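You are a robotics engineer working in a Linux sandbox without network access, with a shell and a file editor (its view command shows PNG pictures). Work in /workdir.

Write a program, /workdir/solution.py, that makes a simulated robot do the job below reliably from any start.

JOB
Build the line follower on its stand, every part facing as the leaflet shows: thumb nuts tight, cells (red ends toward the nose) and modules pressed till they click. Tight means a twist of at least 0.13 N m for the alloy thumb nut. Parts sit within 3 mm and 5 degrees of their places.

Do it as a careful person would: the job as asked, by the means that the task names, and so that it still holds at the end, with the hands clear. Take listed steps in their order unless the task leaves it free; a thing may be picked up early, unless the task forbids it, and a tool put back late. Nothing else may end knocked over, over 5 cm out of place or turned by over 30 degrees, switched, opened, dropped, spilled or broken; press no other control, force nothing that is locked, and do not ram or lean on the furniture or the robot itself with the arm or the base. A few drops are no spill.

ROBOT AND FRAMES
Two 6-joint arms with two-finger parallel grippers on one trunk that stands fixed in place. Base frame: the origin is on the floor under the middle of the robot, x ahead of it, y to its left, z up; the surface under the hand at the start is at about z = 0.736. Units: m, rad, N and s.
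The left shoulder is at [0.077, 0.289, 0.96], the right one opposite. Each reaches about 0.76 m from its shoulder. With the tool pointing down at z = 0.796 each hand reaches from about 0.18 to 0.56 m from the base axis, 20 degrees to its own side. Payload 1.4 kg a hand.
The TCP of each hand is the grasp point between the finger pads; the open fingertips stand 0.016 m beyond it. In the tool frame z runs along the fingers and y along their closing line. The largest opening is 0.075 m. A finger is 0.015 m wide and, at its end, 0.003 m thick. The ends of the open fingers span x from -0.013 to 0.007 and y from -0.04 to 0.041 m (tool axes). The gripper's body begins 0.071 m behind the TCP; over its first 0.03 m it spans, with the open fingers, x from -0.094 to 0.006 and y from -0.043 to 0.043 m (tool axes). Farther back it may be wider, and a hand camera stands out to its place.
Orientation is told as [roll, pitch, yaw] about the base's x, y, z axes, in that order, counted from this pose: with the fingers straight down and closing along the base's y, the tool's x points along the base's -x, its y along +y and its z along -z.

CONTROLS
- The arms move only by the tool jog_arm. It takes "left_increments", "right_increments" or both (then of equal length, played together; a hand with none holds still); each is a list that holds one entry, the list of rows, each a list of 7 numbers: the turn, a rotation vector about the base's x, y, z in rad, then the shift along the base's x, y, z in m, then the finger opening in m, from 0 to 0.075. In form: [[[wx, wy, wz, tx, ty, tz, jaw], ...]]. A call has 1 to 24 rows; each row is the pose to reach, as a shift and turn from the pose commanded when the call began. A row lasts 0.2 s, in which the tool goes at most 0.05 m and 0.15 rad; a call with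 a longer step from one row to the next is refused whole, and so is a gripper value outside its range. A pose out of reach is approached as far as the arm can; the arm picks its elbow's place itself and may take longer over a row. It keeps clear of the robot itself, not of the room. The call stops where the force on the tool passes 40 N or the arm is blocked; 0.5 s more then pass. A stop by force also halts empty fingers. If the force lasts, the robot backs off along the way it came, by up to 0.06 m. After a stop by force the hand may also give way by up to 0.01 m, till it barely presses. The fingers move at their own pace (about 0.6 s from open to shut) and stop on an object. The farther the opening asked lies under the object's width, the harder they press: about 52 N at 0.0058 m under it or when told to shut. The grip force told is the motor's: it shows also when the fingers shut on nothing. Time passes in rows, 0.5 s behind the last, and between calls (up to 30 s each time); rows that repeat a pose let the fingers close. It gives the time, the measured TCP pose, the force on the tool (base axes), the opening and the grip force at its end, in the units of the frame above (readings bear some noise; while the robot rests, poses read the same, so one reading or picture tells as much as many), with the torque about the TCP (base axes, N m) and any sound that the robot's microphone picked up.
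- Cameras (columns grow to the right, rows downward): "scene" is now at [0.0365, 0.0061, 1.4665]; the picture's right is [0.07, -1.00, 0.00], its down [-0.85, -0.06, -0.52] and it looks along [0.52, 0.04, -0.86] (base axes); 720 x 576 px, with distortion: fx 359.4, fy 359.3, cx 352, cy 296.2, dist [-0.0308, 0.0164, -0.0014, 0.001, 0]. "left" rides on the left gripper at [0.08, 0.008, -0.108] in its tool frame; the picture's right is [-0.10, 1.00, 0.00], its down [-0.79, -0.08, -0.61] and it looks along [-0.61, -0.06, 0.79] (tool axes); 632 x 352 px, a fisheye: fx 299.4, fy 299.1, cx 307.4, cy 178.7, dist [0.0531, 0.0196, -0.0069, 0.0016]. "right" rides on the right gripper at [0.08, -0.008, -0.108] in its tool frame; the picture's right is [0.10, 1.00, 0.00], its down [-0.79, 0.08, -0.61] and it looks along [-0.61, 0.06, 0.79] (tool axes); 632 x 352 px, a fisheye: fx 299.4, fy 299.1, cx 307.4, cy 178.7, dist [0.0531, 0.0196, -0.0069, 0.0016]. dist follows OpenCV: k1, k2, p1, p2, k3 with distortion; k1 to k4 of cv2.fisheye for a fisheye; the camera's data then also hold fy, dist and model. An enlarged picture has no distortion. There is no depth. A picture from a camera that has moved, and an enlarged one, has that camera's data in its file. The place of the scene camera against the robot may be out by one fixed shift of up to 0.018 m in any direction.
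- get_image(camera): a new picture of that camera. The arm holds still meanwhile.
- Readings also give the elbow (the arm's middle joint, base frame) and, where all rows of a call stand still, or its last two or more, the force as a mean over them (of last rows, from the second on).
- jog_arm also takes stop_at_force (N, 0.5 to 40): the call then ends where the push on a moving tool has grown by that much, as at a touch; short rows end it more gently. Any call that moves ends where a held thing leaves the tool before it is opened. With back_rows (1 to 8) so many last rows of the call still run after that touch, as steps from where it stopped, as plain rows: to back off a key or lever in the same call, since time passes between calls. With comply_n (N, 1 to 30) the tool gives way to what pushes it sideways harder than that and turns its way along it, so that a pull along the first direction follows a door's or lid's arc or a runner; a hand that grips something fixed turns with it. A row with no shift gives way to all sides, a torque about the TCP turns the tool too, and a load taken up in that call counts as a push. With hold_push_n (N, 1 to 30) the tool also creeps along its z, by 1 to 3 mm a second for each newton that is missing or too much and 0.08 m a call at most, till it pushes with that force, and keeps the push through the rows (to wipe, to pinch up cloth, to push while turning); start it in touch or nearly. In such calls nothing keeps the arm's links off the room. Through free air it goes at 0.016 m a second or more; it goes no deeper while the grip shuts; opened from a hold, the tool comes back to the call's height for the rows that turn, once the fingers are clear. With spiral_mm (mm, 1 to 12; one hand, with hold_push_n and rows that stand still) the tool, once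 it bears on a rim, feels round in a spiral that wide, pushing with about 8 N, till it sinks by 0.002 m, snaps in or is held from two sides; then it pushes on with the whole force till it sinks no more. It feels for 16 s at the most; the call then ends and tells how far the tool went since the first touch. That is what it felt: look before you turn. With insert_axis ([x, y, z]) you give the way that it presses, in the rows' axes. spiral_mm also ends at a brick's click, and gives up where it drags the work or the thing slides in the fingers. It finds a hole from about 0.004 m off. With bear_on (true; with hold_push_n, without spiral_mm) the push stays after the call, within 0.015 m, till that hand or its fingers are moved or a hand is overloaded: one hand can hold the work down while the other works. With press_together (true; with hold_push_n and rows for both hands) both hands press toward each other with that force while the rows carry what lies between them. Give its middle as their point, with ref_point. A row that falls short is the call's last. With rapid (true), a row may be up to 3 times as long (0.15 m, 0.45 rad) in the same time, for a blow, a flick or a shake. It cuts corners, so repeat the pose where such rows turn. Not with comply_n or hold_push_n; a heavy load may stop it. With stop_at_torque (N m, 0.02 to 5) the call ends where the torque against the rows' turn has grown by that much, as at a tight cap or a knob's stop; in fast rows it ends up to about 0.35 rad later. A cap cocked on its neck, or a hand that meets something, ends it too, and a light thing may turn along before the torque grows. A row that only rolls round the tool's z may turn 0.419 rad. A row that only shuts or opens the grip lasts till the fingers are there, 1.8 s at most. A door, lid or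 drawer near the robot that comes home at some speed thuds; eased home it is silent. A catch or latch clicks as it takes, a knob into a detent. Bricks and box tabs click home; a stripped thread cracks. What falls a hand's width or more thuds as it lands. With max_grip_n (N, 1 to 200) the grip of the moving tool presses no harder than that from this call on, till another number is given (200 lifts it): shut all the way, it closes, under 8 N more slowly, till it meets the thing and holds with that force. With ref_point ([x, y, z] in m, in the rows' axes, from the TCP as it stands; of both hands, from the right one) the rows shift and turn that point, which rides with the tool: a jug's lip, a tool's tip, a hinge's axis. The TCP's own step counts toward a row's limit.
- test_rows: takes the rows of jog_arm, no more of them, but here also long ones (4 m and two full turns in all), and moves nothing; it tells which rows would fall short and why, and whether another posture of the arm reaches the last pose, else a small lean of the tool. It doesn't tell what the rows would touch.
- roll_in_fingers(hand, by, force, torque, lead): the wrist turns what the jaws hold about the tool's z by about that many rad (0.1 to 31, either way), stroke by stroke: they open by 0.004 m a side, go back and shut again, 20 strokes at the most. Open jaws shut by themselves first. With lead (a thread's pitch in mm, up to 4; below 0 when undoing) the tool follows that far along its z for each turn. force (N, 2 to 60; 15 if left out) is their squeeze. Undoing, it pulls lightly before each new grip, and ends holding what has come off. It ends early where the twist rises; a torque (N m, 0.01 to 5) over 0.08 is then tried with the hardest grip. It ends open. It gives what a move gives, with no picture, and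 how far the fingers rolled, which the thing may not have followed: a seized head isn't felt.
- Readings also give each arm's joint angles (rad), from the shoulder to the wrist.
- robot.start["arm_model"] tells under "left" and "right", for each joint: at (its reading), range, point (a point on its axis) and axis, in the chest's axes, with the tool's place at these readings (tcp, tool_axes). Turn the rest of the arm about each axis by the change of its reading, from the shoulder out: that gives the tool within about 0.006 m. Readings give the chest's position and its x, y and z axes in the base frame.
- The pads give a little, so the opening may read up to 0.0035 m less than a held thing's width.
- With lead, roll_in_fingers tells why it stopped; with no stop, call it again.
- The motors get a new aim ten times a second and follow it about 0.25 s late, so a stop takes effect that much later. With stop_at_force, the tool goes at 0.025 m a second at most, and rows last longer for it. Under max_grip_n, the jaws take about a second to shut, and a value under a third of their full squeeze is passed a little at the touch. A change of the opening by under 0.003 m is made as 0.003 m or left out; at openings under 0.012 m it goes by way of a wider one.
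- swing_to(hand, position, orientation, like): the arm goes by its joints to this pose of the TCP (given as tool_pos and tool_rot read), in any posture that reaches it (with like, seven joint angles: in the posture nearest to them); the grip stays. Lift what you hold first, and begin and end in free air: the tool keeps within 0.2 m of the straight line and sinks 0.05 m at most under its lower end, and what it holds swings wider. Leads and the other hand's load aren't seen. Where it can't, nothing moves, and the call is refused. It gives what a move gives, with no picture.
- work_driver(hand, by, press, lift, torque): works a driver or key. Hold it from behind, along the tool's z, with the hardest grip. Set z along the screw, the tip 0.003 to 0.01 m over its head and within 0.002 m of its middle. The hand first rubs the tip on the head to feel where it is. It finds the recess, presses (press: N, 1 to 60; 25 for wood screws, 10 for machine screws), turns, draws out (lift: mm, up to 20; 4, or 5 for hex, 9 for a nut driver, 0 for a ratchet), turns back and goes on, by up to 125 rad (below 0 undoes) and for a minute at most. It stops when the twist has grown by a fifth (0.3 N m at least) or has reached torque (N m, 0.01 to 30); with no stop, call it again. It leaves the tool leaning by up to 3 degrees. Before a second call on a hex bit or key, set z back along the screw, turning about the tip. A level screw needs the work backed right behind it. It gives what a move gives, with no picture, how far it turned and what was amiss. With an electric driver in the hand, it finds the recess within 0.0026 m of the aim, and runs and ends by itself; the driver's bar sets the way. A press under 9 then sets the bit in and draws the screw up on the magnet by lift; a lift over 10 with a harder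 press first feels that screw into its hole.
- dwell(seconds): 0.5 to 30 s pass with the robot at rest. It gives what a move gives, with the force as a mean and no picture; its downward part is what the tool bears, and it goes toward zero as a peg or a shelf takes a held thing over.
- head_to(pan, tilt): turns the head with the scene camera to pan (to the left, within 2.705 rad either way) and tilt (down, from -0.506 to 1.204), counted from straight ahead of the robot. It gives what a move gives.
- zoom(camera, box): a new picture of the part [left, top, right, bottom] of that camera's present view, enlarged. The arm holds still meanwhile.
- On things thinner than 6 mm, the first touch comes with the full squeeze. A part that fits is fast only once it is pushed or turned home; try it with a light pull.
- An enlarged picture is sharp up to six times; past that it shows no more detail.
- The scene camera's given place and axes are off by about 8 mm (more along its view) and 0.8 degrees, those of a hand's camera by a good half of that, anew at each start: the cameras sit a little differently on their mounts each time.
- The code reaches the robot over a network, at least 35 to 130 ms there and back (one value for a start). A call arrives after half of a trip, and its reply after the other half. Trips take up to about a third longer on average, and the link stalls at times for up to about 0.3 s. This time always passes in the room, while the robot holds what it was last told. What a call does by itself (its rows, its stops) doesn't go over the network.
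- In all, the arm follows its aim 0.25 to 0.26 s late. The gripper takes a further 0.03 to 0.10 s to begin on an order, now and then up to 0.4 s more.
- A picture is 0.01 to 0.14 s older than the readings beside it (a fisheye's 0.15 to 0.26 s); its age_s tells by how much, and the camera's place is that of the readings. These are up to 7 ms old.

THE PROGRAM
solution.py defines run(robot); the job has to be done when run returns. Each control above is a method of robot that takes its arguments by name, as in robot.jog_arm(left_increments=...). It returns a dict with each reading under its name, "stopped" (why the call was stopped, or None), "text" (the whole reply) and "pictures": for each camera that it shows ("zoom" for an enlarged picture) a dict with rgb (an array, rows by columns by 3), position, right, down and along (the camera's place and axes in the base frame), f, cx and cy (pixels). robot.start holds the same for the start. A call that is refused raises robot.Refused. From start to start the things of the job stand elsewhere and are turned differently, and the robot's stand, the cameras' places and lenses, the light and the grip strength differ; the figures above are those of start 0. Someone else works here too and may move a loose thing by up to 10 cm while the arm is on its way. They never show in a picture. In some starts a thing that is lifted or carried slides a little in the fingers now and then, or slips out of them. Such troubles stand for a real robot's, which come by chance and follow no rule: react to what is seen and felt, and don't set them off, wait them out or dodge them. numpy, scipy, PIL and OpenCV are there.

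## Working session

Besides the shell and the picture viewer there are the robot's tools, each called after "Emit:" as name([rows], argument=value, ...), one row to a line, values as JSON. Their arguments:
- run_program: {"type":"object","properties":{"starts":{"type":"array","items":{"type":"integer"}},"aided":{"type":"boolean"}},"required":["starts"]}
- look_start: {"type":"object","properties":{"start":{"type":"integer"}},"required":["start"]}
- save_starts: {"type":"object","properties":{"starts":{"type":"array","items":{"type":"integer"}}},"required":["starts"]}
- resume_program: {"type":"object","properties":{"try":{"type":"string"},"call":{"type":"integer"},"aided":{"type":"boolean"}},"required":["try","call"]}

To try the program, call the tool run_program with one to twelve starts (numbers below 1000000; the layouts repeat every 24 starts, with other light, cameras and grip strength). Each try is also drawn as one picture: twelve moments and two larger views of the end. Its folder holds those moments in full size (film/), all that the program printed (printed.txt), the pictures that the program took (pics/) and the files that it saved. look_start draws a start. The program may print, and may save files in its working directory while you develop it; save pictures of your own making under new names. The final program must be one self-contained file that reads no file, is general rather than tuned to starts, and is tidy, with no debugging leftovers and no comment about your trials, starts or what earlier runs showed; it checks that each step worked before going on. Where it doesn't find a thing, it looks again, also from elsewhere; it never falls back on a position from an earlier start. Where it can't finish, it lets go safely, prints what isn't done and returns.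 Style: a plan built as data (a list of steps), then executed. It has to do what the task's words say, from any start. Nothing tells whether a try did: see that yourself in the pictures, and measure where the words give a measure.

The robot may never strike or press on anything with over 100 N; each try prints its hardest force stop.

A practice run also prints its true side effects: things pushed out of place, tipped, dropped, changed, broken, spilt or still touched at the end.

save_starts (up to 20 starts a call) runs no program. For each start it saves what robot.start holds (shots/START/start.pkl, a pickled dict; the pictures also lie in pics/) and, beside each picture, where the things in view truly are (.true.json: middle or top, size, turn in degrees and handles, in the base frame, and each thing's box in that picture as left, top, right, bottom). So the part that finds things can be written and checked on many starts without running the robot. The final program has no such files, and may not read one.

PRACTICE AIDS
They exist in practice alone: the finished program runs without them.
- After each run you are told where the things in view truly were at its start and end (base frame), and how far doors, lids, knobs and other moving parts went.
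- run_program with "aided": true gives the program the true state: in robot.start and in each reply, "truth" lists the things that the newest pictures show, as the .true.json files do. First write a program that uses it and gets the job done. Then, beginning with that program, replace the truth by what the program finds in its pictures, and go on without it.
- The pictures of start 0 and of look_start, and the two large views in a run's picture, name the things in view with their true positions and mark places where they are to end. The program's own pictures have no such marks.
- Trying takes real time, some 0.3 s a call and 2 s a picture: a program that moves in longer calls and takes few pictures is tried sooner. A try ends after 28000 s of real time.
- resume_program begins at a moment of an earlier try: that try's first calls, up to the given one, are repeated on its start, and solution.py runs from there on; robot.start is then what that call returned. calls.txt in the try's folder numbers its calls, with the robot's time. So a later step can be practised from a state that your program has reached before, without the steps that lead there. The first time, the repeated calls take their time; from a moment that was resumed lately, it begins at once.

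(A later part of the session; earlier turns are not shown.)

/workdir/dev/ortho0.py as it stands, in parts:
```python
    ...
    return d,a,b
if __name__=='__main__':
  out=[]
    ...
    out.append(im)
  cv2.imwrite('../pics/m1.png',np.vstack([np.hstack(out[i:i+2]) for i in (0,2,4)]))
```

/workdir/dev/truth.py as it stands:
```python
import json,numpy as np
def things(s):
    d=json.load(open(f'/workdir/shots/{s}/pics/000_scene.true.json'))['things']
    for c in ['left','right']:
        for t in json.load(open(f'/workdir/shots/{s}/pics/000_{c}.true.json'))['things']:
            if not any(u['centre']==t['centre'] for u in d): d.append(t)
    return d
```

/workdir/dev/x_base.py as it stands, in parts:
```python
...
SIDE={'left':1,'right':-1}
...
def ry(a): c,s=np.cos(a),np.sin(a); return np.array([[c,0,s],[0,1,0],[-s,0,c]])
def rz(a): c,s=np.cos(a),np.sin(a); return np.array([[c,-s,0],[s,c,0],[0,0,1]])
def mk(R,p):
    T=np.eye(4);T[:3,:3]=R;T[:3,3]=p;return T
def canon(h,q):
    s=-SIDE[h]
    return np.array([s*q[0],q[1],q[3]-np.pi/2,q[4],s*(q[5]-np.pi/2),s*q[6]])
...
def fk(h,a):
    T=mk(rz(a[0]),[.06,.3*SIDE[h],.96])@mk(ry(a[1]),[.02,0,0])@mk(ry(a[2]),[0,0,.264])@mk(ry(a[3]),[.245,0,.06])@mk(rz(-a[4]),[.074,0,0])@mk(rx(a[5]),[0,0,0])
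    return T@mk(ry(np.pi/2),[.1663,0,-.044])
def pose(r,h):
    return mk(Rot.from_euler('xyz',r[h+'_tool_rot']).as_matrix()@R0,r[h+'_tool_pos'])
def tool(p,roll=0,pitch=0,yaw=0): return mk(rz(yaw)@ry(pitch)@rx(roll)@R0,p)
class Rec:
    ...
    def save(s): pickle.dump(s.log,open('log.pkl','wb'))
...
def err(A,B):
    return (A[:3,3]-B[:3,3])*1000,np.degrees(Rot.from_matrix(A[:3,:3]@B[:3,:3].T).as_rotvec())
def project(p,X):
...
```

View /workdir/pics/m1.png

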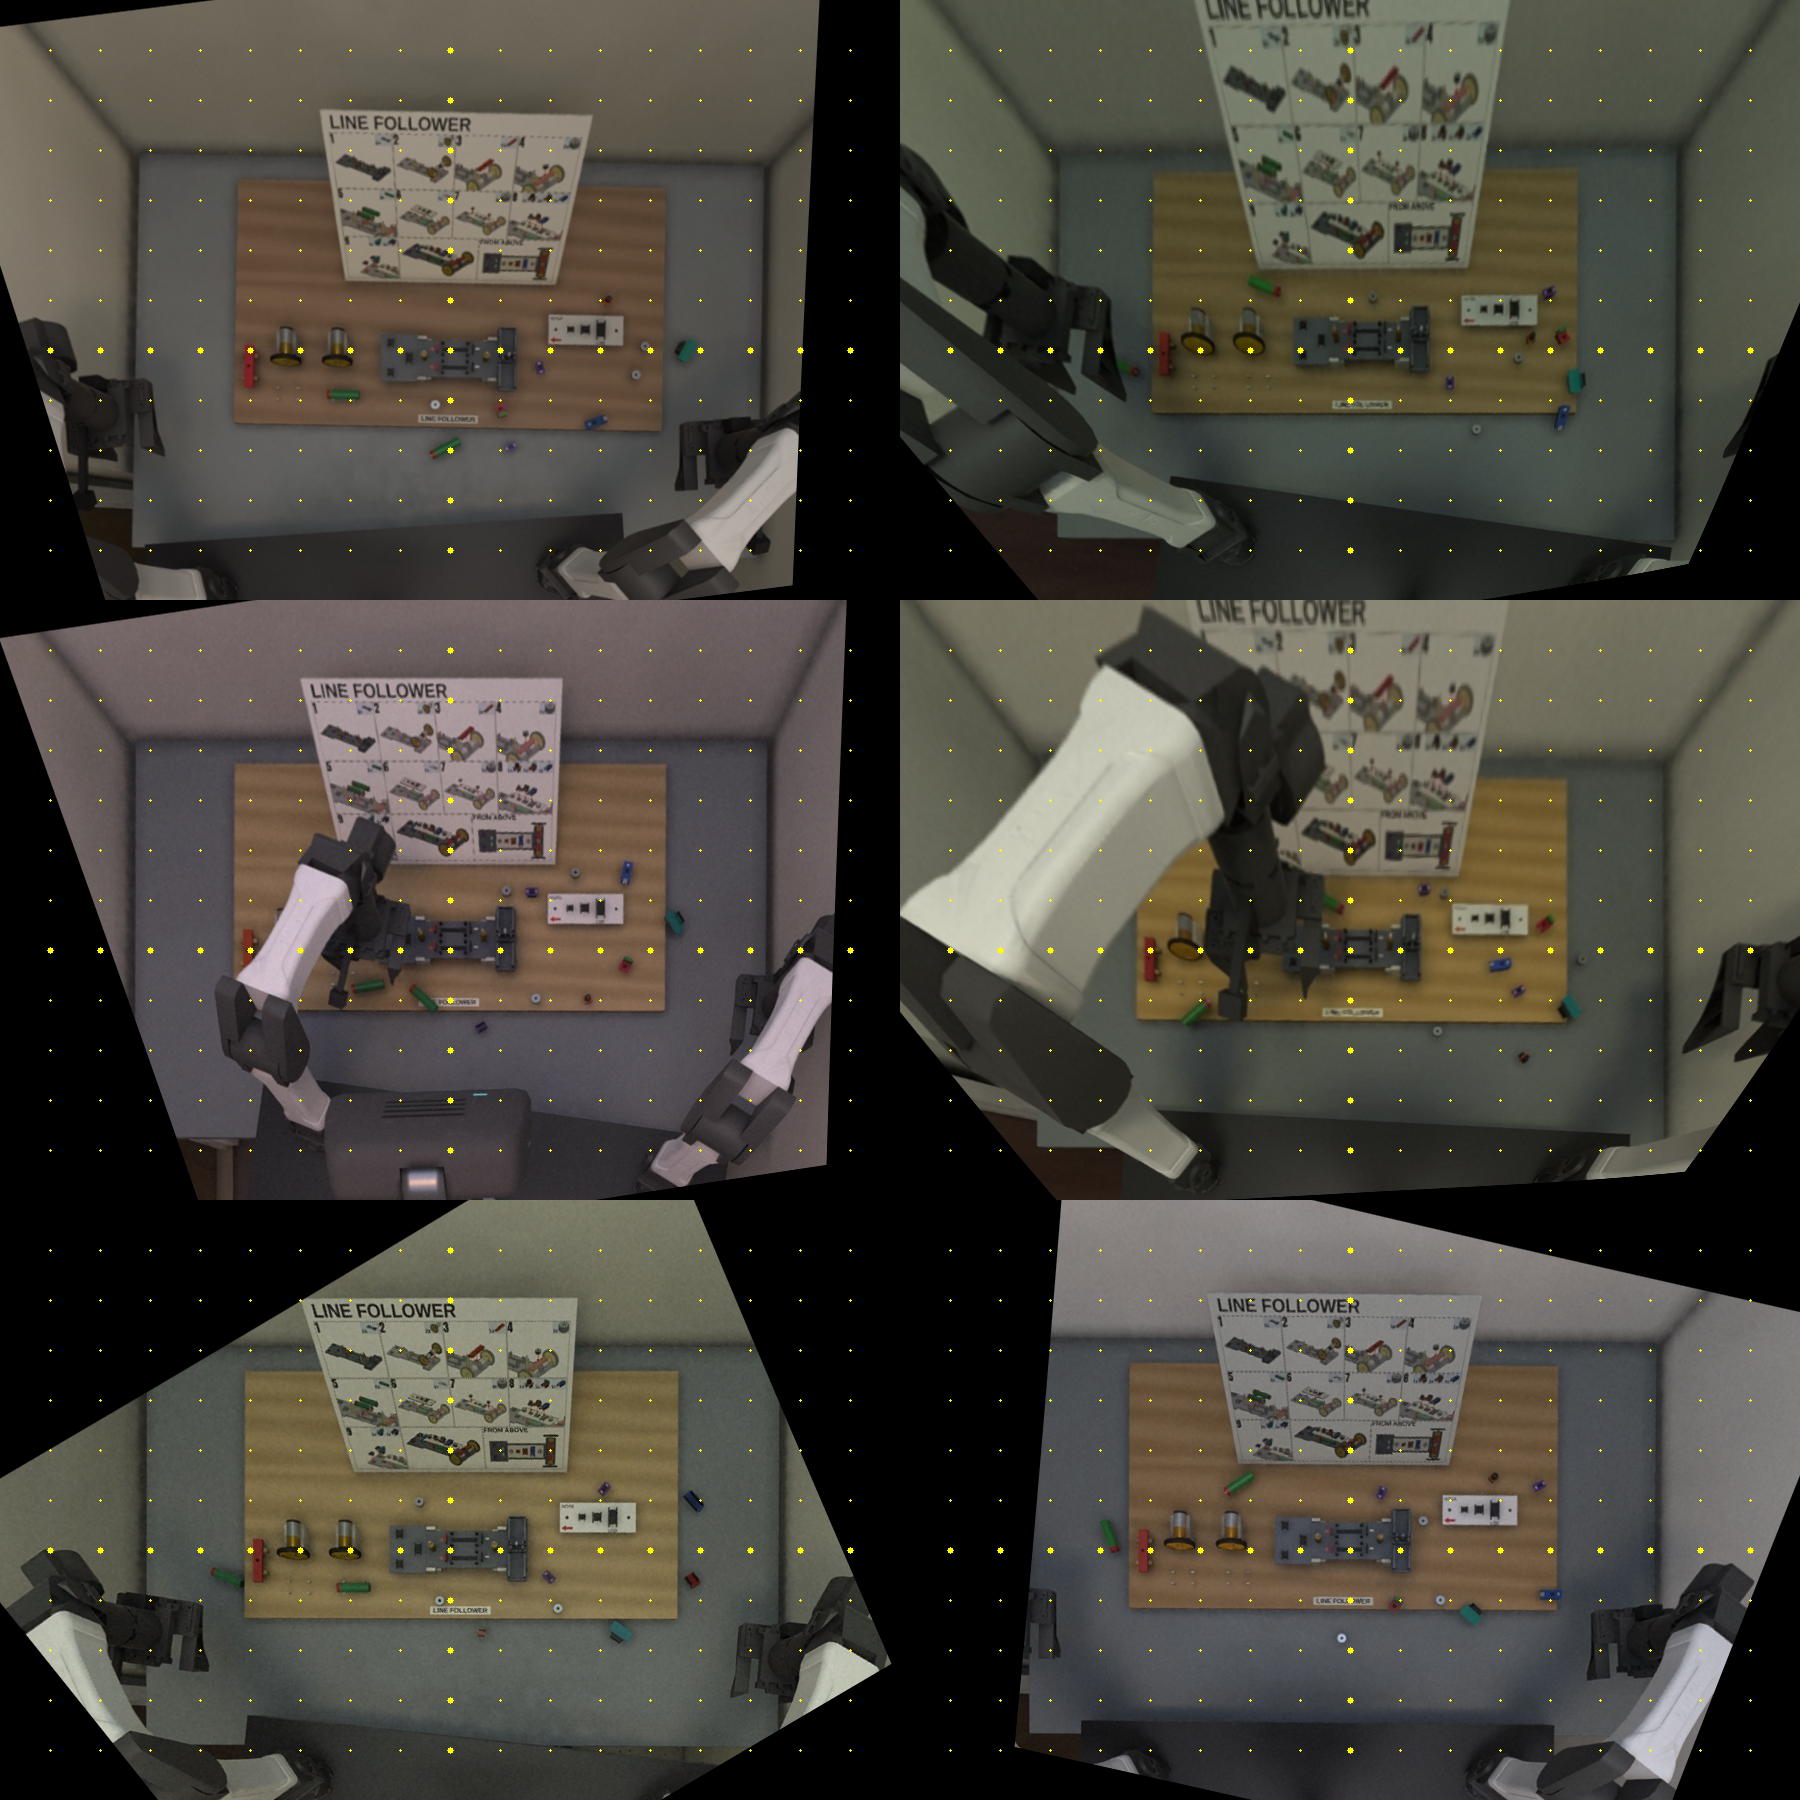

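```bash
cd /workdir/dev; cat >> x_base.py <<'E'
LO=np.array([-2.58,-1.53,.3-np.pi/2,-1.53,-1.53,-2.05]);HI=np.array([2.58,2.05,3.05-np.pi/2,1.53,1.53,2.05])
def ik(h,T):
    R=T[:3,:3];W=T[:3,3]-R@[.044,0,.1663]-[.06,.3*SIDE[h],.96]
    a0=np.arctan2(W[1],W[0]);M=rz(-a0)@R@ry(-np.pi/2)
    z=M[:,0];a4=-np.arcsin(np.clip(z[1],-1,1));ph=np.arctan2(-z[2],z[0])
    N=rz(a4)@ry(-ph)@M;a5=np.arctan2(N[2,1],N[1,1])
    r=np.hypot(W[0],W[1])-.02-.074*np.cos(ph);zz=W[2]+.074*np.sin(ph)
    L2=np.hypot(.245,.06);c=(r*r+zz*zz-.264**2-L2**2)/(2*.264*L2)
    if abs(c)>1: return None
    e=np.arccos(c);a1=np.arctan2(r,zz)-np.arctan2(L2*np.sin(e),.264+L2*np.cos(e));a2=e-np.arctan2(.245,.06)
    a=np.array([a0,a1,a2,ph-a1-a2,a4,a5])
    return a if (a>=LO).all() and (a<=HI).all() else None
def board_frame(truth):
    dk=[t for t in truth if t['name']=='upper deck'][0]; bar=[t for t in truth if t['name']=='clamp bar'][0]
    a=np.array(dk['centre']);v=a-bar['centre'];R=rz(np.arctan2(v[1],v[0])-np.radians(7.1))
    return mk(R,a-R@[.2712,.064,.0165])
def cam_in_tool(r,h):
    p=r['pictures'][h];return np.linalg.inv(pose(r,h))@mk(np.c_[p['right'],p['down'],p['along']],p['position'])
def jpath(R,h,a1,jaw=None,hold=3):
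    a0=ik(h,R.cmd[h])
    if jaw is not None: R.jaw[h]=jaw
    Ts=[fk(h,a0+(a1-a0)*s) for s in np.linspace(0,1,41)]
    d=max(max(np.linalg.norm(e[0])/45,np.linalg.norm(e[1])/8) for e in map(err,Ts[1:],Ts[:-1]))*40
    n=int(np.ceil(d))+1
    Ts=[fk(h,a0+(a1-a0)*min(1,i/n)) for i in range(1,n+hold+1)]
    for i in range(0,len(Ts),24):
        C=R.cmd[h];rows=[[*Rot.from_matrix(T[:3,:3]@C[:3,:3].T).as_rotvec().tolist(),*(T[:3,3]-C[:3,3]).tolist(),R.jaw[h]] for T in Ts[i:i+24]]
        r=R.jog_arm(**{h+'_increments':[rows]});R.cmd[h]=Ts[i:i+24][-1]
        if r['stopped']:
            print('STOP',r['stopped']);R.cmd[h]=pose(r,h);break
    return r
E
cat > x2.py <<'E'
def run(robot):
    R=Rec(robot);rng=np.random.default_rng(0)
    truth=robot.start['truth'];B=board_frame(truth);Bi=np.linalg.inv(B)
    C={h:cam_in_tool(robot.start,h) for h in SIDE}
    home={h:ik(h,pose(robot.start,h)) for h in SIDE}
    park={'left':np.array([.4,0,.2,1.37,0,0]),'right':np.array([-.2,0,.2,1.37,0,0])}
    for h in SIDE: jpath(R,h,park[h])
    def ok(h,a,T,zmin):
        P=np.array([(Bi@T@[x,y,z,1])[:3] for x,y,z in [(0,.04,.016),(0,-.04,.016),(-.1,.05,-.07),(-.1,-.05,-.07),(.11,0,-.11),(-.044,0,-.24)]])
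        return P[:,2].min()>zmin and abs(P[:,0]).max()<.55 and (P[:,1]<.13+.5*P[:,2])[abs(P[:,0])<.26].all() and abs(a[5])<1.9
    def look(h,X,dist,n,zmin,mag,tilt=.6):
        got=[]
        for _ in range(3000):
            T=tool([0,0,0],rng.uniform(-tilt,tilt),rng.uniform(-tilt,tilt),rng.uniform(-2.2,2.2))
            K=T@C[h];T[:3,3]=X-(K[:3,3]+K[:3,2]*dist+K[:3,1]*-.02)
            a=ik(h,T)
            if a is not None and ok(h,a,T,zmin): got.append((a,K[:3,2]))
        sel=got[:1]
        while got and len(sel)<n: sel.append(max(got,key=lambda g:min(np.linalg.norm(g[1]-s[1]) for s in sel)))
        for a,_ in sorted(sel,key=lambda g:g[0][5]):
            up=lambda a:ik(h,mk(np.eye(3),[-.03,0,.07])@fk(h,a))
            b=up(ik(h,R.cmd[h]))
            if b is not None: jpath(R,h,b,hold=0)
            if up(a) is not None: jpath(R,h,up(a),hold=0)
            jpath(R,h,a)
            p=R.get_image(camera=h)['pictures'][h];u=project(p,X)[0]
            w,v=316/mag,176/mag;u=np.clip(u,[w,v],[632-w,352-v])
            R.zoom(camera=h,box=[u[0]-w,u[1]-v,u[0]+w,u[1]+v])
    for h,xs in (('left',[-.1,-.02]),('right',[.03,.11])):
        for x in xs: look(h,(B@[x,0,.025,1])[:3],.25,5,.10,2.5)
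        for t in truth:
            X=np.array(t['centre'])
            if t['name']!='robot chassis' and (X[1]>0)==(h=='left'):
                big=max(t['size'])>.05
                look(h,X,.26,4,.095,(2 if t['name']=='upper deck' else 3) if big else 4)
        jpath(R,h,ik(h,mk(np.eye(3),[-.05,0,.07])@R.cmd[h]) if ik(h,mk(np.eye(3),[-.05,0,.07])@R.cmd[h]) is not None else ik(h,R.cmd[h]))
        jpath(R,h,park[h])
    R.save()
E
python3 -c "
from x_base import *
rng=np.random.default_rng(0)
for h in SIDE:
  for i in range(3):
    a=rng.uniform(-.5,.5,6)+[0,.3,0,1,0,0]; print(a,ik(h,fk(h,a)))
"; cat x_base.py x2.py > ../solution.py
```

```text
[ 0.137   0.0698 -0.459   0.5165  0.3133  0.4128] [ 0.137   0.0698 -0.459   0.5165  0.3133  0.4128]
[ 0.1066  0.5295  0.0436  1.4351  0.3159 -0.4973] [ 0.1066  0.5295  0.0436  1.4351  0.3159 -0.4973]
[ 0.3574 -0.1664  0.2297  0.6757  0.3632  0.0415] [ 0.3574 -0.1664  0.2297  0.6757  0.3632  0.0415]
[-0.2003  0.2227 -0.4717  0.6243  0.1706  0.1472] [-0.2003  0.2227 -0.4717  0.6243  0.1706  0.1472]
[0.1154 0.1837 0.4972 1.4808 0.1855 0.1505] [0.1154 0.1837 0.4972 1.4808 0.1855 0.1505]
[ 0.1884  0.1889 -0.3649  1.2215  0.0254 -0.1898] [ 0.1884  0.1889 -0.3649  1.2215  0.0254 -0.1898]
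```

Emit:
run_program(starts=[9], aided=true)

```text
start 9: the program ran to its end; ended at 518 s after 376 calls; force stops 0; side effects: none; picture: runs/006_start9/film.png
truly, at the start (base frame, m): drive unit middle [0.533, 0.276, 0.791], turned -90.0 degrees; drive unit middle [0.534, 0.176, 0.791], turned -90.0 degrees; clamp bar middle [0.495, 0.352, 0.774], turned -90.0 degrees; upper deck middle [0.584, -0.312, 0.775], turned -90.0 degrees; lithium cell middle [0.528, 0.426, 0.756], turned 21.0 degrees; line sensor middle [0.618, -0.117, 0.766], turned -115.0 degrees; lithium cell middle [0.633, 0.167, 0.768], turned -56.0 degrees; line sensor middle [0.636, -0.432, 0.766], turned -151.0 degrees; alloy thumb nut middle [0.562, -0.2, 0.765], turned 126.0 degrees; alloy thumb nut middle [0.406, -0.236, 0.765], turned -30.0 degrees; alloy thumb nut middle [0.329, -0.041, 0.753], turned 143.0 degrees; controller board middle [0.42, -0.457, 0.766], turned -178.0 degrees; driver module middle [0.396, -0.147, 0.768], turned -122.0 degrees; buzzer module middle [0.651, -0.341, 0.768], turned 133.0 degrees; range sensor middle [0.382, -0.301, 0.764], turned -180.0 degrees
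truly, at the end (base frame, m): drive unit middle [0.533, 0.276, 0.791], turned -90.0 degrees; drive unit middle [0.534, 0.176, 0.791], turned -90.0 degrees; clamp bar middle [0.495, 0.352, 0.774], turned -90.0 degrees; upper deck middle [0.584, -0.312, 0.775], turned -90.0 degrees; lithium cell middle [0.528, 0.426, 0.756], turned 21.0 degrees; line sensor middle [0.618, -0.117, 0.766], turned -115.0 degrees; lithium cell middle [0.633, 0.167, 0.768], turned -56.0 degrees; line sensor middle [0.636, -0.432, 0.766], turned -151.0 degrees; alloy thumb nut middle [0.562, -0.2, 0.765], turned 126.0 degrees; alloy thumb nut middle [0.406, -0.236, 0.765], turned -30.0 degrees; alloy thumb nut middle [0.329, -0.041, 0.753], turned 143.0 degrees; controller board middle [0.42, -0.457, 0.766], turned -178.0 degrees; driver module middle [0.396, -0.147, 0.768], turned -122.0 degrees; buzzer module middle [0.651, -0.341, 0.768], turned 133.0 degrees; range sensor middle [0.382, -0.301, 0.764], turned -180.0 degrees; robot chassis middle [0.518, -0.042, 0.796], turned -90.0 degrees
```

```bash
cd /workdir; d=$(ls -d runs/*start9|tail -1); ls $d $d/pics | wc -l; tail -2 $d/calls.txt; du -sh $d; df -h . | tail -1; cat > dev/mont.py <<'E'
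import sys,cv2,numpy as np,glob,os
def mont(ims,cols,w=None,labels=None,out='/workdir/pics/m1.png',gain=1):
    ims=[cv2.imread(i) if isinstance(i,str) else i for i in ims]
    w=w or ims[0].shape[1]
    ims=[cv2.resize(i,(w,int(round(i.shape[0]*w/i.shape[1]))),interpolation=cv2.INTER_AREA if w<i.shape[1] else cv2.INTER_CUBIC) for i in ims]
    h=max(i.shape[0] for i in ims);rows=-(-len(ims)//cols);M=np.zeros((rows*h,cols*w,3),'u1')
    for k,i in enumerate(ims):
        i=np.clip(i*float(gain),0,255).astype('u1')
        if labels: cv2.putText(i,str(labels[k]),(4,16),0,.55,(0,255,255),1,cv2.LINE_AA)
        M[k//cols*h:k//cols*h+i.shape[0],k%cols*w:(k%cols+1)*w]=i
    cv2.imwrite(out,M)
if __name__=='__main__':
    f=sys.argv[3:];mont(f,int(sys.argv[1]),int(sys.argv[2]),[os.path.basename(x)[:-4] for x in f])
E
python3 dev/mont.py 7 270 $d/pics/*zoom.png
```

```text
336
375 515.0 s jog_arm
376 518.4 s jog_arm
67M	runs/006_start9
/dev/vda        252G  1.6G   80G   2% /
```

View /workdir/pics/m1.png

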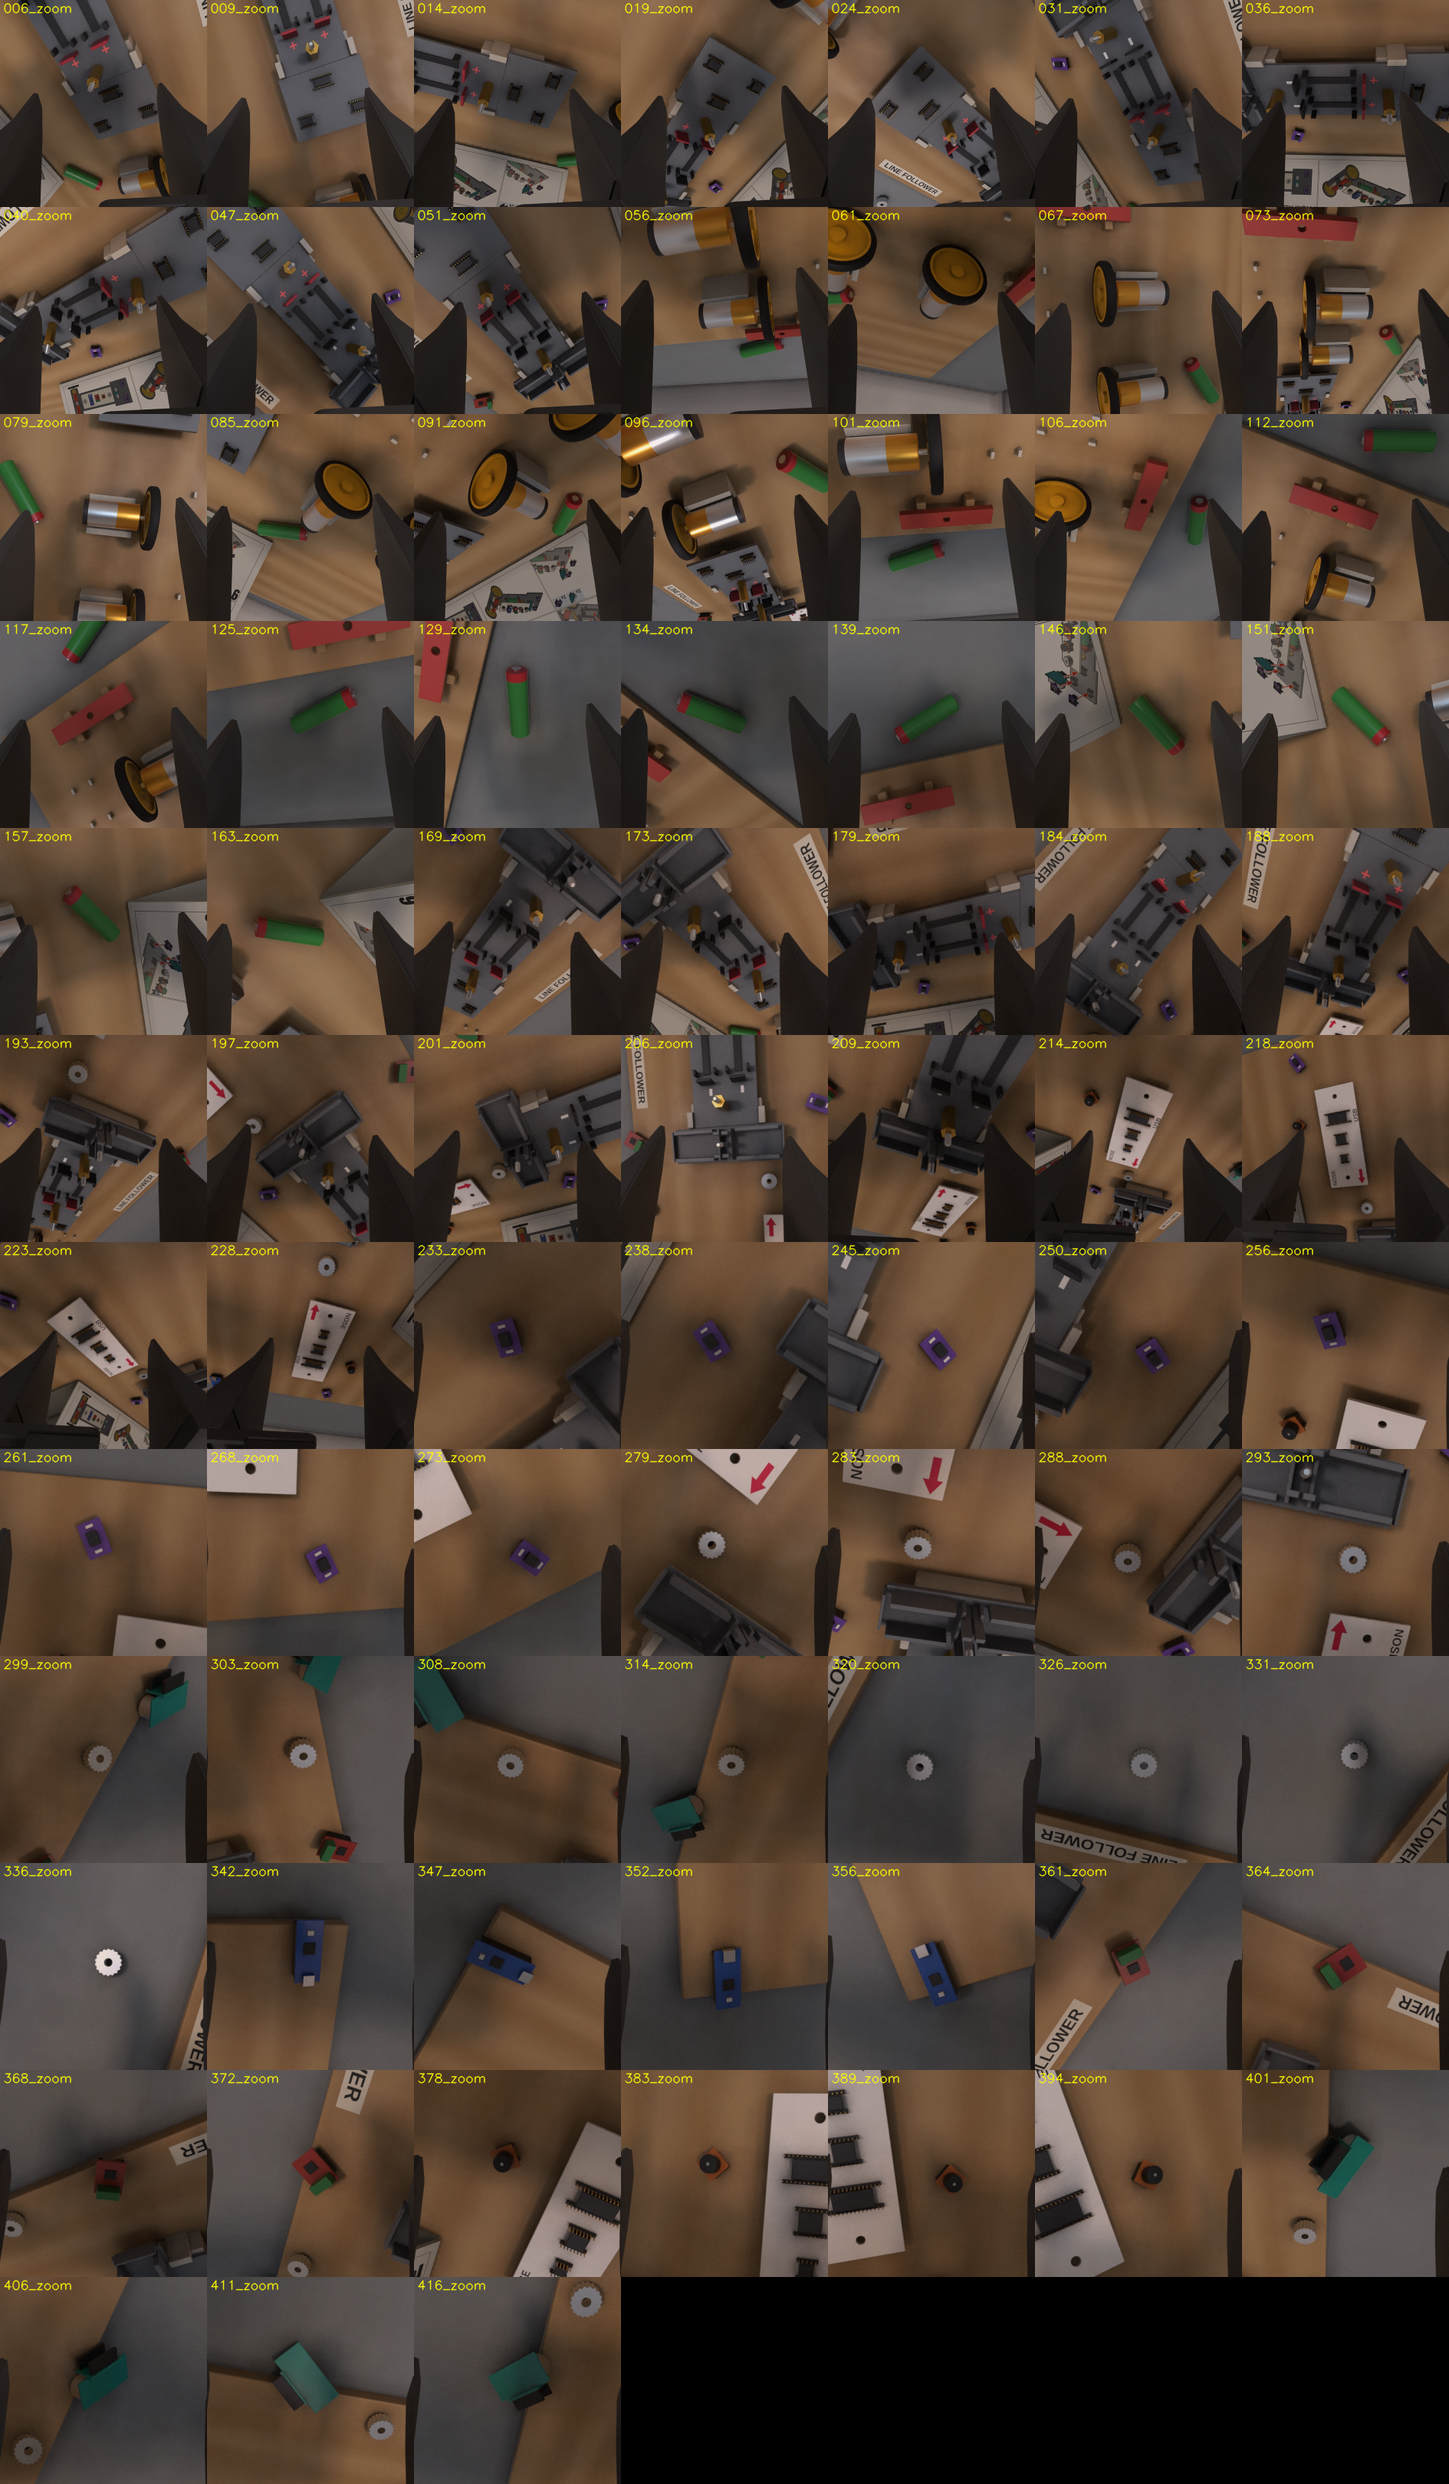

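```bash
cd /workdir/dev; python3 -c "
from x_base import *
L=pickle.load(open('../runs/006_start9/log.pkl','rb'))
import collections
D=collections.defaultdict(list);t0=0
for a,b in zip(L[:-1],L[1:]):
    D[b[0]].append(b[3]-a[3])
for k,v in D.items(): print(k,len(v),np.sum(v),np.median(v))
print([l[2]['pictures'] for l in L if l[0]=='zoom'][0],[l[1] for l in L if l[0]=='zoom'][0])
print([l[2]['text'] for l in L if l[0]=='zoom'][0])
cmd={h:pose(L[0][2],h) for h in SIDE};E=[]
for i,(n,k,r,_) in enumerate(L):
    if n=='jog_arm':
        h=list(k)[0].split('_')[0];row=k[h+'_increments'][0][-1]
        cmd[h]=mk(Rot.from_rotvec(row[:3]).as_matrix()@cmd[h][:3,:3],cmd[h][:3,3]+row[3:6])
        if i+1<len(L) and L[i+1][0]=='get_image':
            a=ik(h,cmd[h]);m=canon(h,r[h+'_joint angles']);e=err(pose(r,h),cmd[h])
            if len(E)%5==0:print(h,np.round(a,2),np.round((m-a)*1000),np.round(e[0],1),np.round(e[1],1),r[h+'_ft_force'])
            E.append(m-a)
print(np.mean(E,0),np.std(E,0))
"; cd ..; d=runs/006_start9/pics; python3 - <<'E'
import sys;sys.path.insert(0,'dev')
from mont import *
d='runs/006_start9/pics/'
mont([d+x+'_zoom.png' for x in ['009','036','173','206','193','179']],3,632,gain=2)
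E
```

```text
jog_arm 216 252.33580899238586 0.9230201244354248
get_image 80 67.44663596153259 0.7727288007736206
zoom 80 63.878074645996094 0.7821812629699707
{'zoom': {'position': array([ 0.4513, -0.0639,  0.9998]), 'right': array([-0.9161,  0.3966, -0.0592]), 'down': array([0.2842, 0.7463, 0.602 ]), 'along': array([ 0.2829,  0.5347, -0.7963]), 'f': 690.7, 'cx': 310.6, 'cy': 376.1, 'age_s': 0.219}} {'camera': 'left', 'box': [np.float64(182.89875646161042), np.float64(84.68196440448), np.float64(435.6987564616104), np.float64(225.48196440448)]}
2.31 times; it has an f, cx and cy of its own
left [-0.52  1.05 -0.94  1.41 -0.   -1.79] [ -3. -13.   2.  -2.   5.  13.] [-1.  -2.1  5.6] [-0.6 -0.4 -0.9] [-5.8, 2.5, 0.0]
left [-0.59  0.81 -0.46  0.93  0.11 -1.81] [ -3. -19.   6.   6. -13. -10.] [-0.   1.   7.3] [ 0.3 -0.7  0.7] [-0.4, 0.0, 0.8]
left [-0.3   0.92 -0.65  1.38 -0.37 -1.83] [-4. 26.  2. -9. 10. 15.] [ -2.7  -3.3 -12.7] [-0.2  1.6 -0.9] [8.4, -3.3, -0.5]
left [-0.32  0.5  -0.01  0.83 -0.06 -1.01] [ -8. -18.  -1.   9.   5. -16.] [-1.3 -4.4  7.8] [-0.7 -0.5  0.4] [0.0, -0.5, 2.8]
left [ 0.08  0.82 -0.52  1.36 -0.13  1.11] [ -4. -26.   9.   6.   7.  -8.] [-1.9 -2.8  8.5] [-0.4 -0.8  0.3] [-2.9, -0.6, 0.2]
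left [-0.02  0.74 -0.15  0.87 -0.59  1.64] [  2. -11.  -5.  12.  15. -11.] [-0.6 -0.5  4.6] [-0.9 -0.6  0.6] [-2.4, 0.6, 1.2]
right [ 0.45  1.02 -0.89  1.38  0.01 -1.61] [  2. -31.  34. -25.  -9.  14.] [-0.6  2.1  6.5] [ 1.1 -1.  -0.6] [-6.6, -4.2, -1.0]
right [ 0.2   0.96 -0.75  1.37 -0.16 -1.67] [  5. -18.  -7.  10.  12.  10.] [ 0.3  0.9 10.4] [-0.6 -0.9 -0.3] [-0.4, 1.0, 1.3]
right [-0.14  1.14 -1.09  1.45 -0.16 -1.86] [  5. -35.  32.  -8.  12.  14.] [-2.6  0.3  8.8] [-0.6 -0.2 -0.7] [-7.4, 1.8, -0.6]
right [ 0.52  0.99 -0.65  0.96  0.52 -1.46] [  3. -29.  29.   5.  -5.   9.] [-5.3 -0.7  5.4] [ 0.2  0.2 -0.2] [-7.8, -5.1, 0.2]
right [-0.42  1.23 -1.13  1.32 -0.49  1.23] [ -5. -26.  17.  12.   8. -11.] [-4.4 -2.3  7.6] [-0.7  0.2  0.3] [-5.7, 1.9, 0.1]
right [-0.01  0.81 -0.38  1.03 -0.45  1.51] [  4. -11.   6.  20.  12.  -7.] [-5.6  0.3  1.6] [-0.8  0.7  0.5] [-5.6, 2.0, -0.2]
right [ 1.    0.51  0.14  0.99  0.39 -0.95] [  5. -10. -17.  14. -11.  15.] [-1.6  4.5  5.7] [ 1.1 -0.1 -0.5] [-0.5, 1.3, 2.2]
right [-0.44  0.43  0.16  0.94  0.02 -0.79] [ -6.  -9. -16.  15.   9.  -7.] [ 0.9 -4.1  7. ] [-0.8 -0.3  0.2] [0.2, -1.2, 1.6]
right [0.53 0.33 0.29 0.9  0.08 1.14] [  4. -13. -14.  13.  -9.   7.] [0.8 3.7 7.2] [ 0.8 -0.3 -0.2] [-1.0, 0.5, 0.7]
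right [-0.28  0.72 -0.02  0.35 -0.54  1.81] [ -5. -11.   8.  19.   4.  -9.] [-4.7 -1.9  0.1] [-0.2  0.7 -0.1] [-5.5, 1.0, 0.2]
[ 0.0004 -0.0144  0.003   0.0064 -0.0004 -0.0013] [0.0045 0.0128 0.0183 0.0122 0.0106 0.009 ]
```

View /workdir/pics/m1.png

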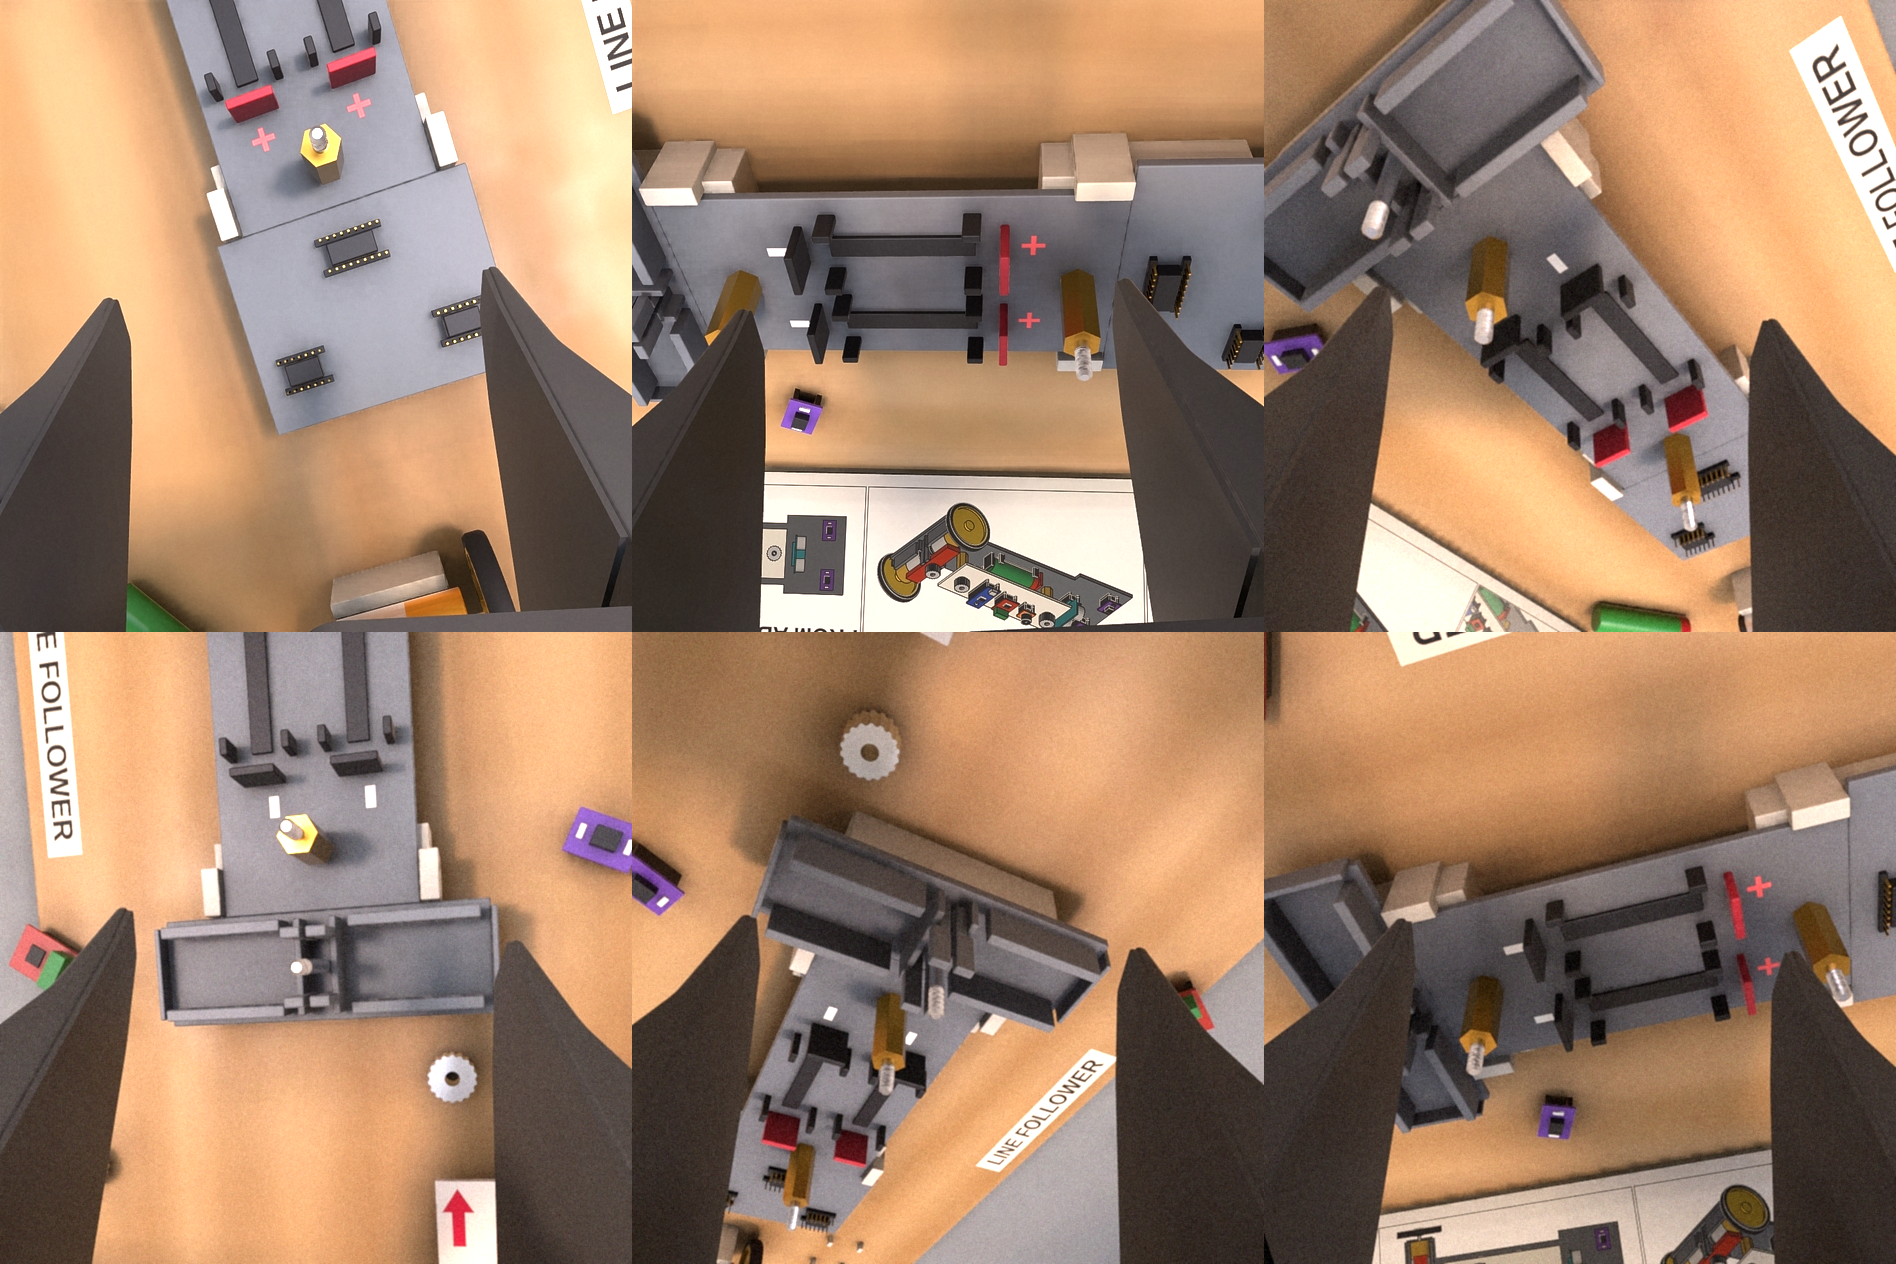

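```bash
cd /workdir/dev; cat > ortho1.py <<'E'
from x_base import *
from truth import things
import json,sys
def load(f):
    p=json.load(open(f+'.json'))
    for k in ('position','right','down','along'): p[k]=np.array(p[k])
    p['rgb']=cv2.imread(f+'.png')[:,:,::-1].copy();return p
def ortho(p,B,xr,yr,z,res,gain=1.5):
    u,w=np.meshgrid(np.arange(xr[0],xr[1],res),np.arange(yr[1],yr[0],-res))
    X=np.c_[u.ravel(),w.ravel(),0*u.ravel()+z]/1000@B[:3,:3].T+B[:3,3]
    uv=project(p,X).reshape(*u.shape,2).astype('f4')
    im=np.clip(cv2.remap(p['rgb'][:,:,::-1].copy(),uv[...,0],uv[...,1],cv2.INTER_CUBIC)*gain,0,255).astype('u1')
    for x in range(int(np.ceil(xr[0]/10))*10,xr[1],10):
        cv2.putText(im,str(x),(int((x-xr[0])/res)-10,12),0,.4,(255,255,255),1)
        for y in range(int(np.ceil(yr[0]/10))*10,yr[1],10):
            cv2.circle(im,(int(round((x-xr[0])/res)),int(round((yr[1]-y)/res))),1,(0,255,0),-1)
            cv2.putText(im,str(y),(0,int((yr[1]-y)/res)+4),0,.4,(255,255,255),1)
    return im
if __name__=='__main__':
    B=board_frame(things(1))@mk(rz(np.radians(-.9)),[-.0045,-.0155,0])
    a=ortho(load('../runs/004_start1/pics/006_zoom'),B,(-145,145),(-75,75),25,1/6.)
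    cv2.imwrite('../pics/m1.png',a)
E
python3 ortho1.py
```

```text
(no output)
```

View /workdir/pics/m1.png

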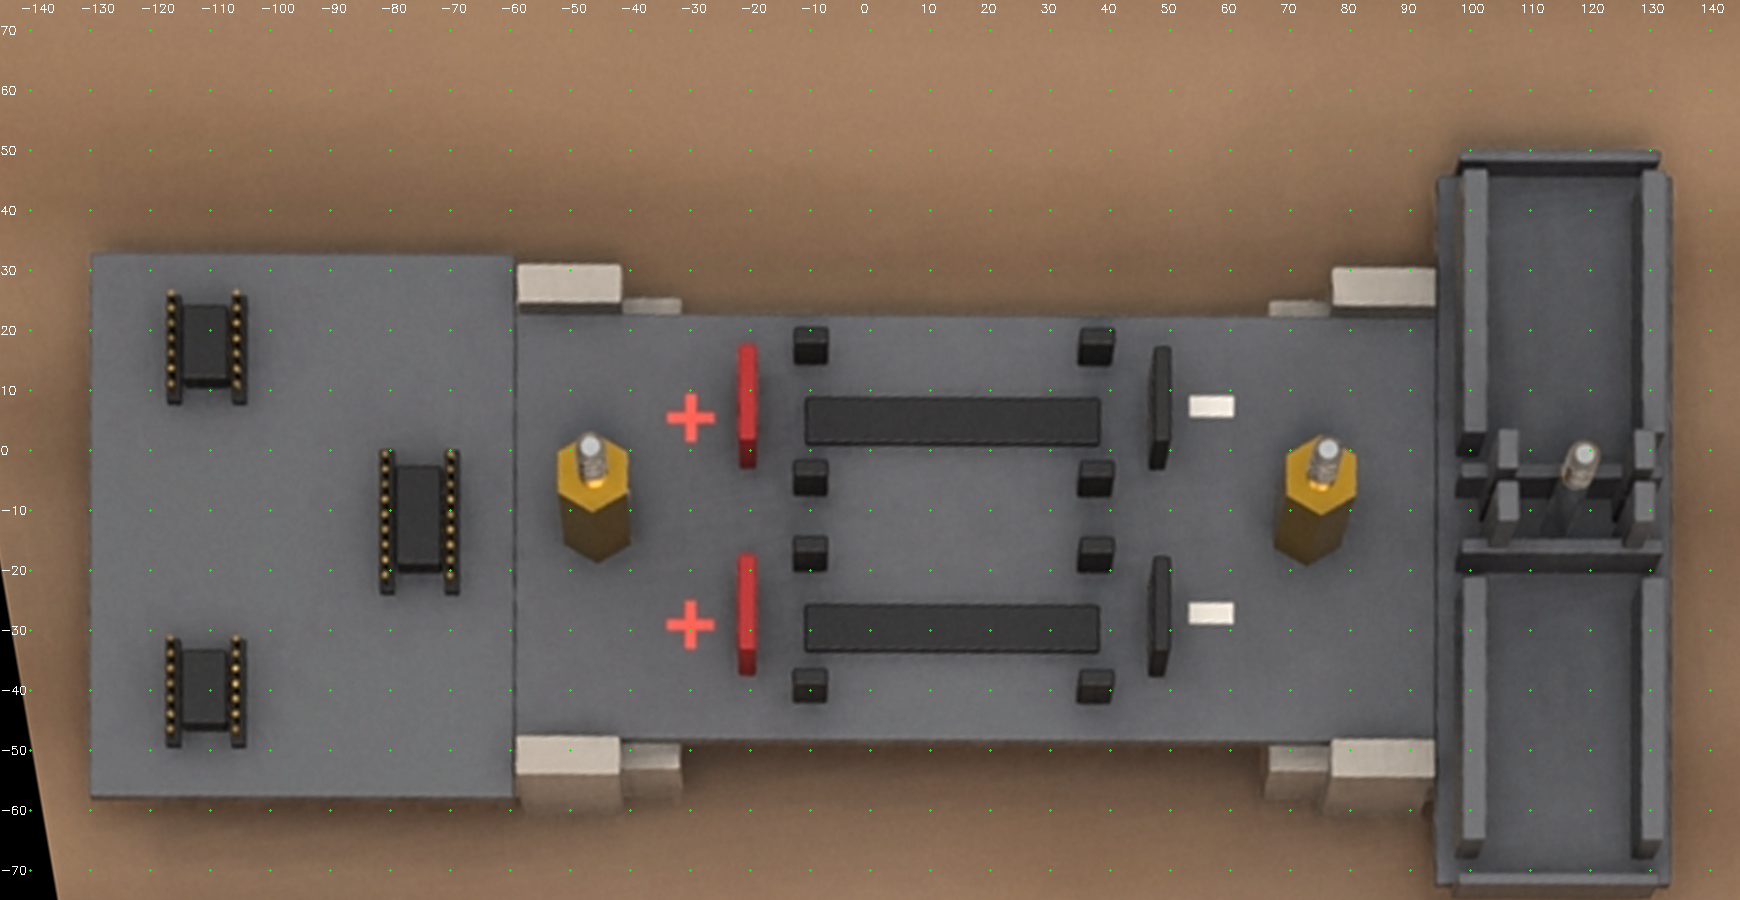

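```bash
cd /workdir; python3 - <<'E'
import sys;sys.path.insert(0,'dev')
from mont import *
d='runs/006_start9/pics/'
def c(n,h=110,cy=300,cx=316): 
    i=cv2.imread(d+n+'_zoom.png'); return i[cy-h:cy+h,cx-h:cx+h]
ns=['233','238','250','273','342','347','352','356','361','364','368','372','378','383','389','394','401','406','411','416','279','283','288','331']
mont([c(n,130 if n[0]!='2' else 100,cy=310) for n in ns],6,310,labels=ns,gain=2.4)
mont([c(n,h,cy=cy) for n,h,cy in [('056',200,316),('079',200,300),('091',200,260),('101',200,280),('129',180,260),('214',200,260)]],3,500,gain=2,out='/workdir/pics/m2.png')
E
```

```text
(no output)
```

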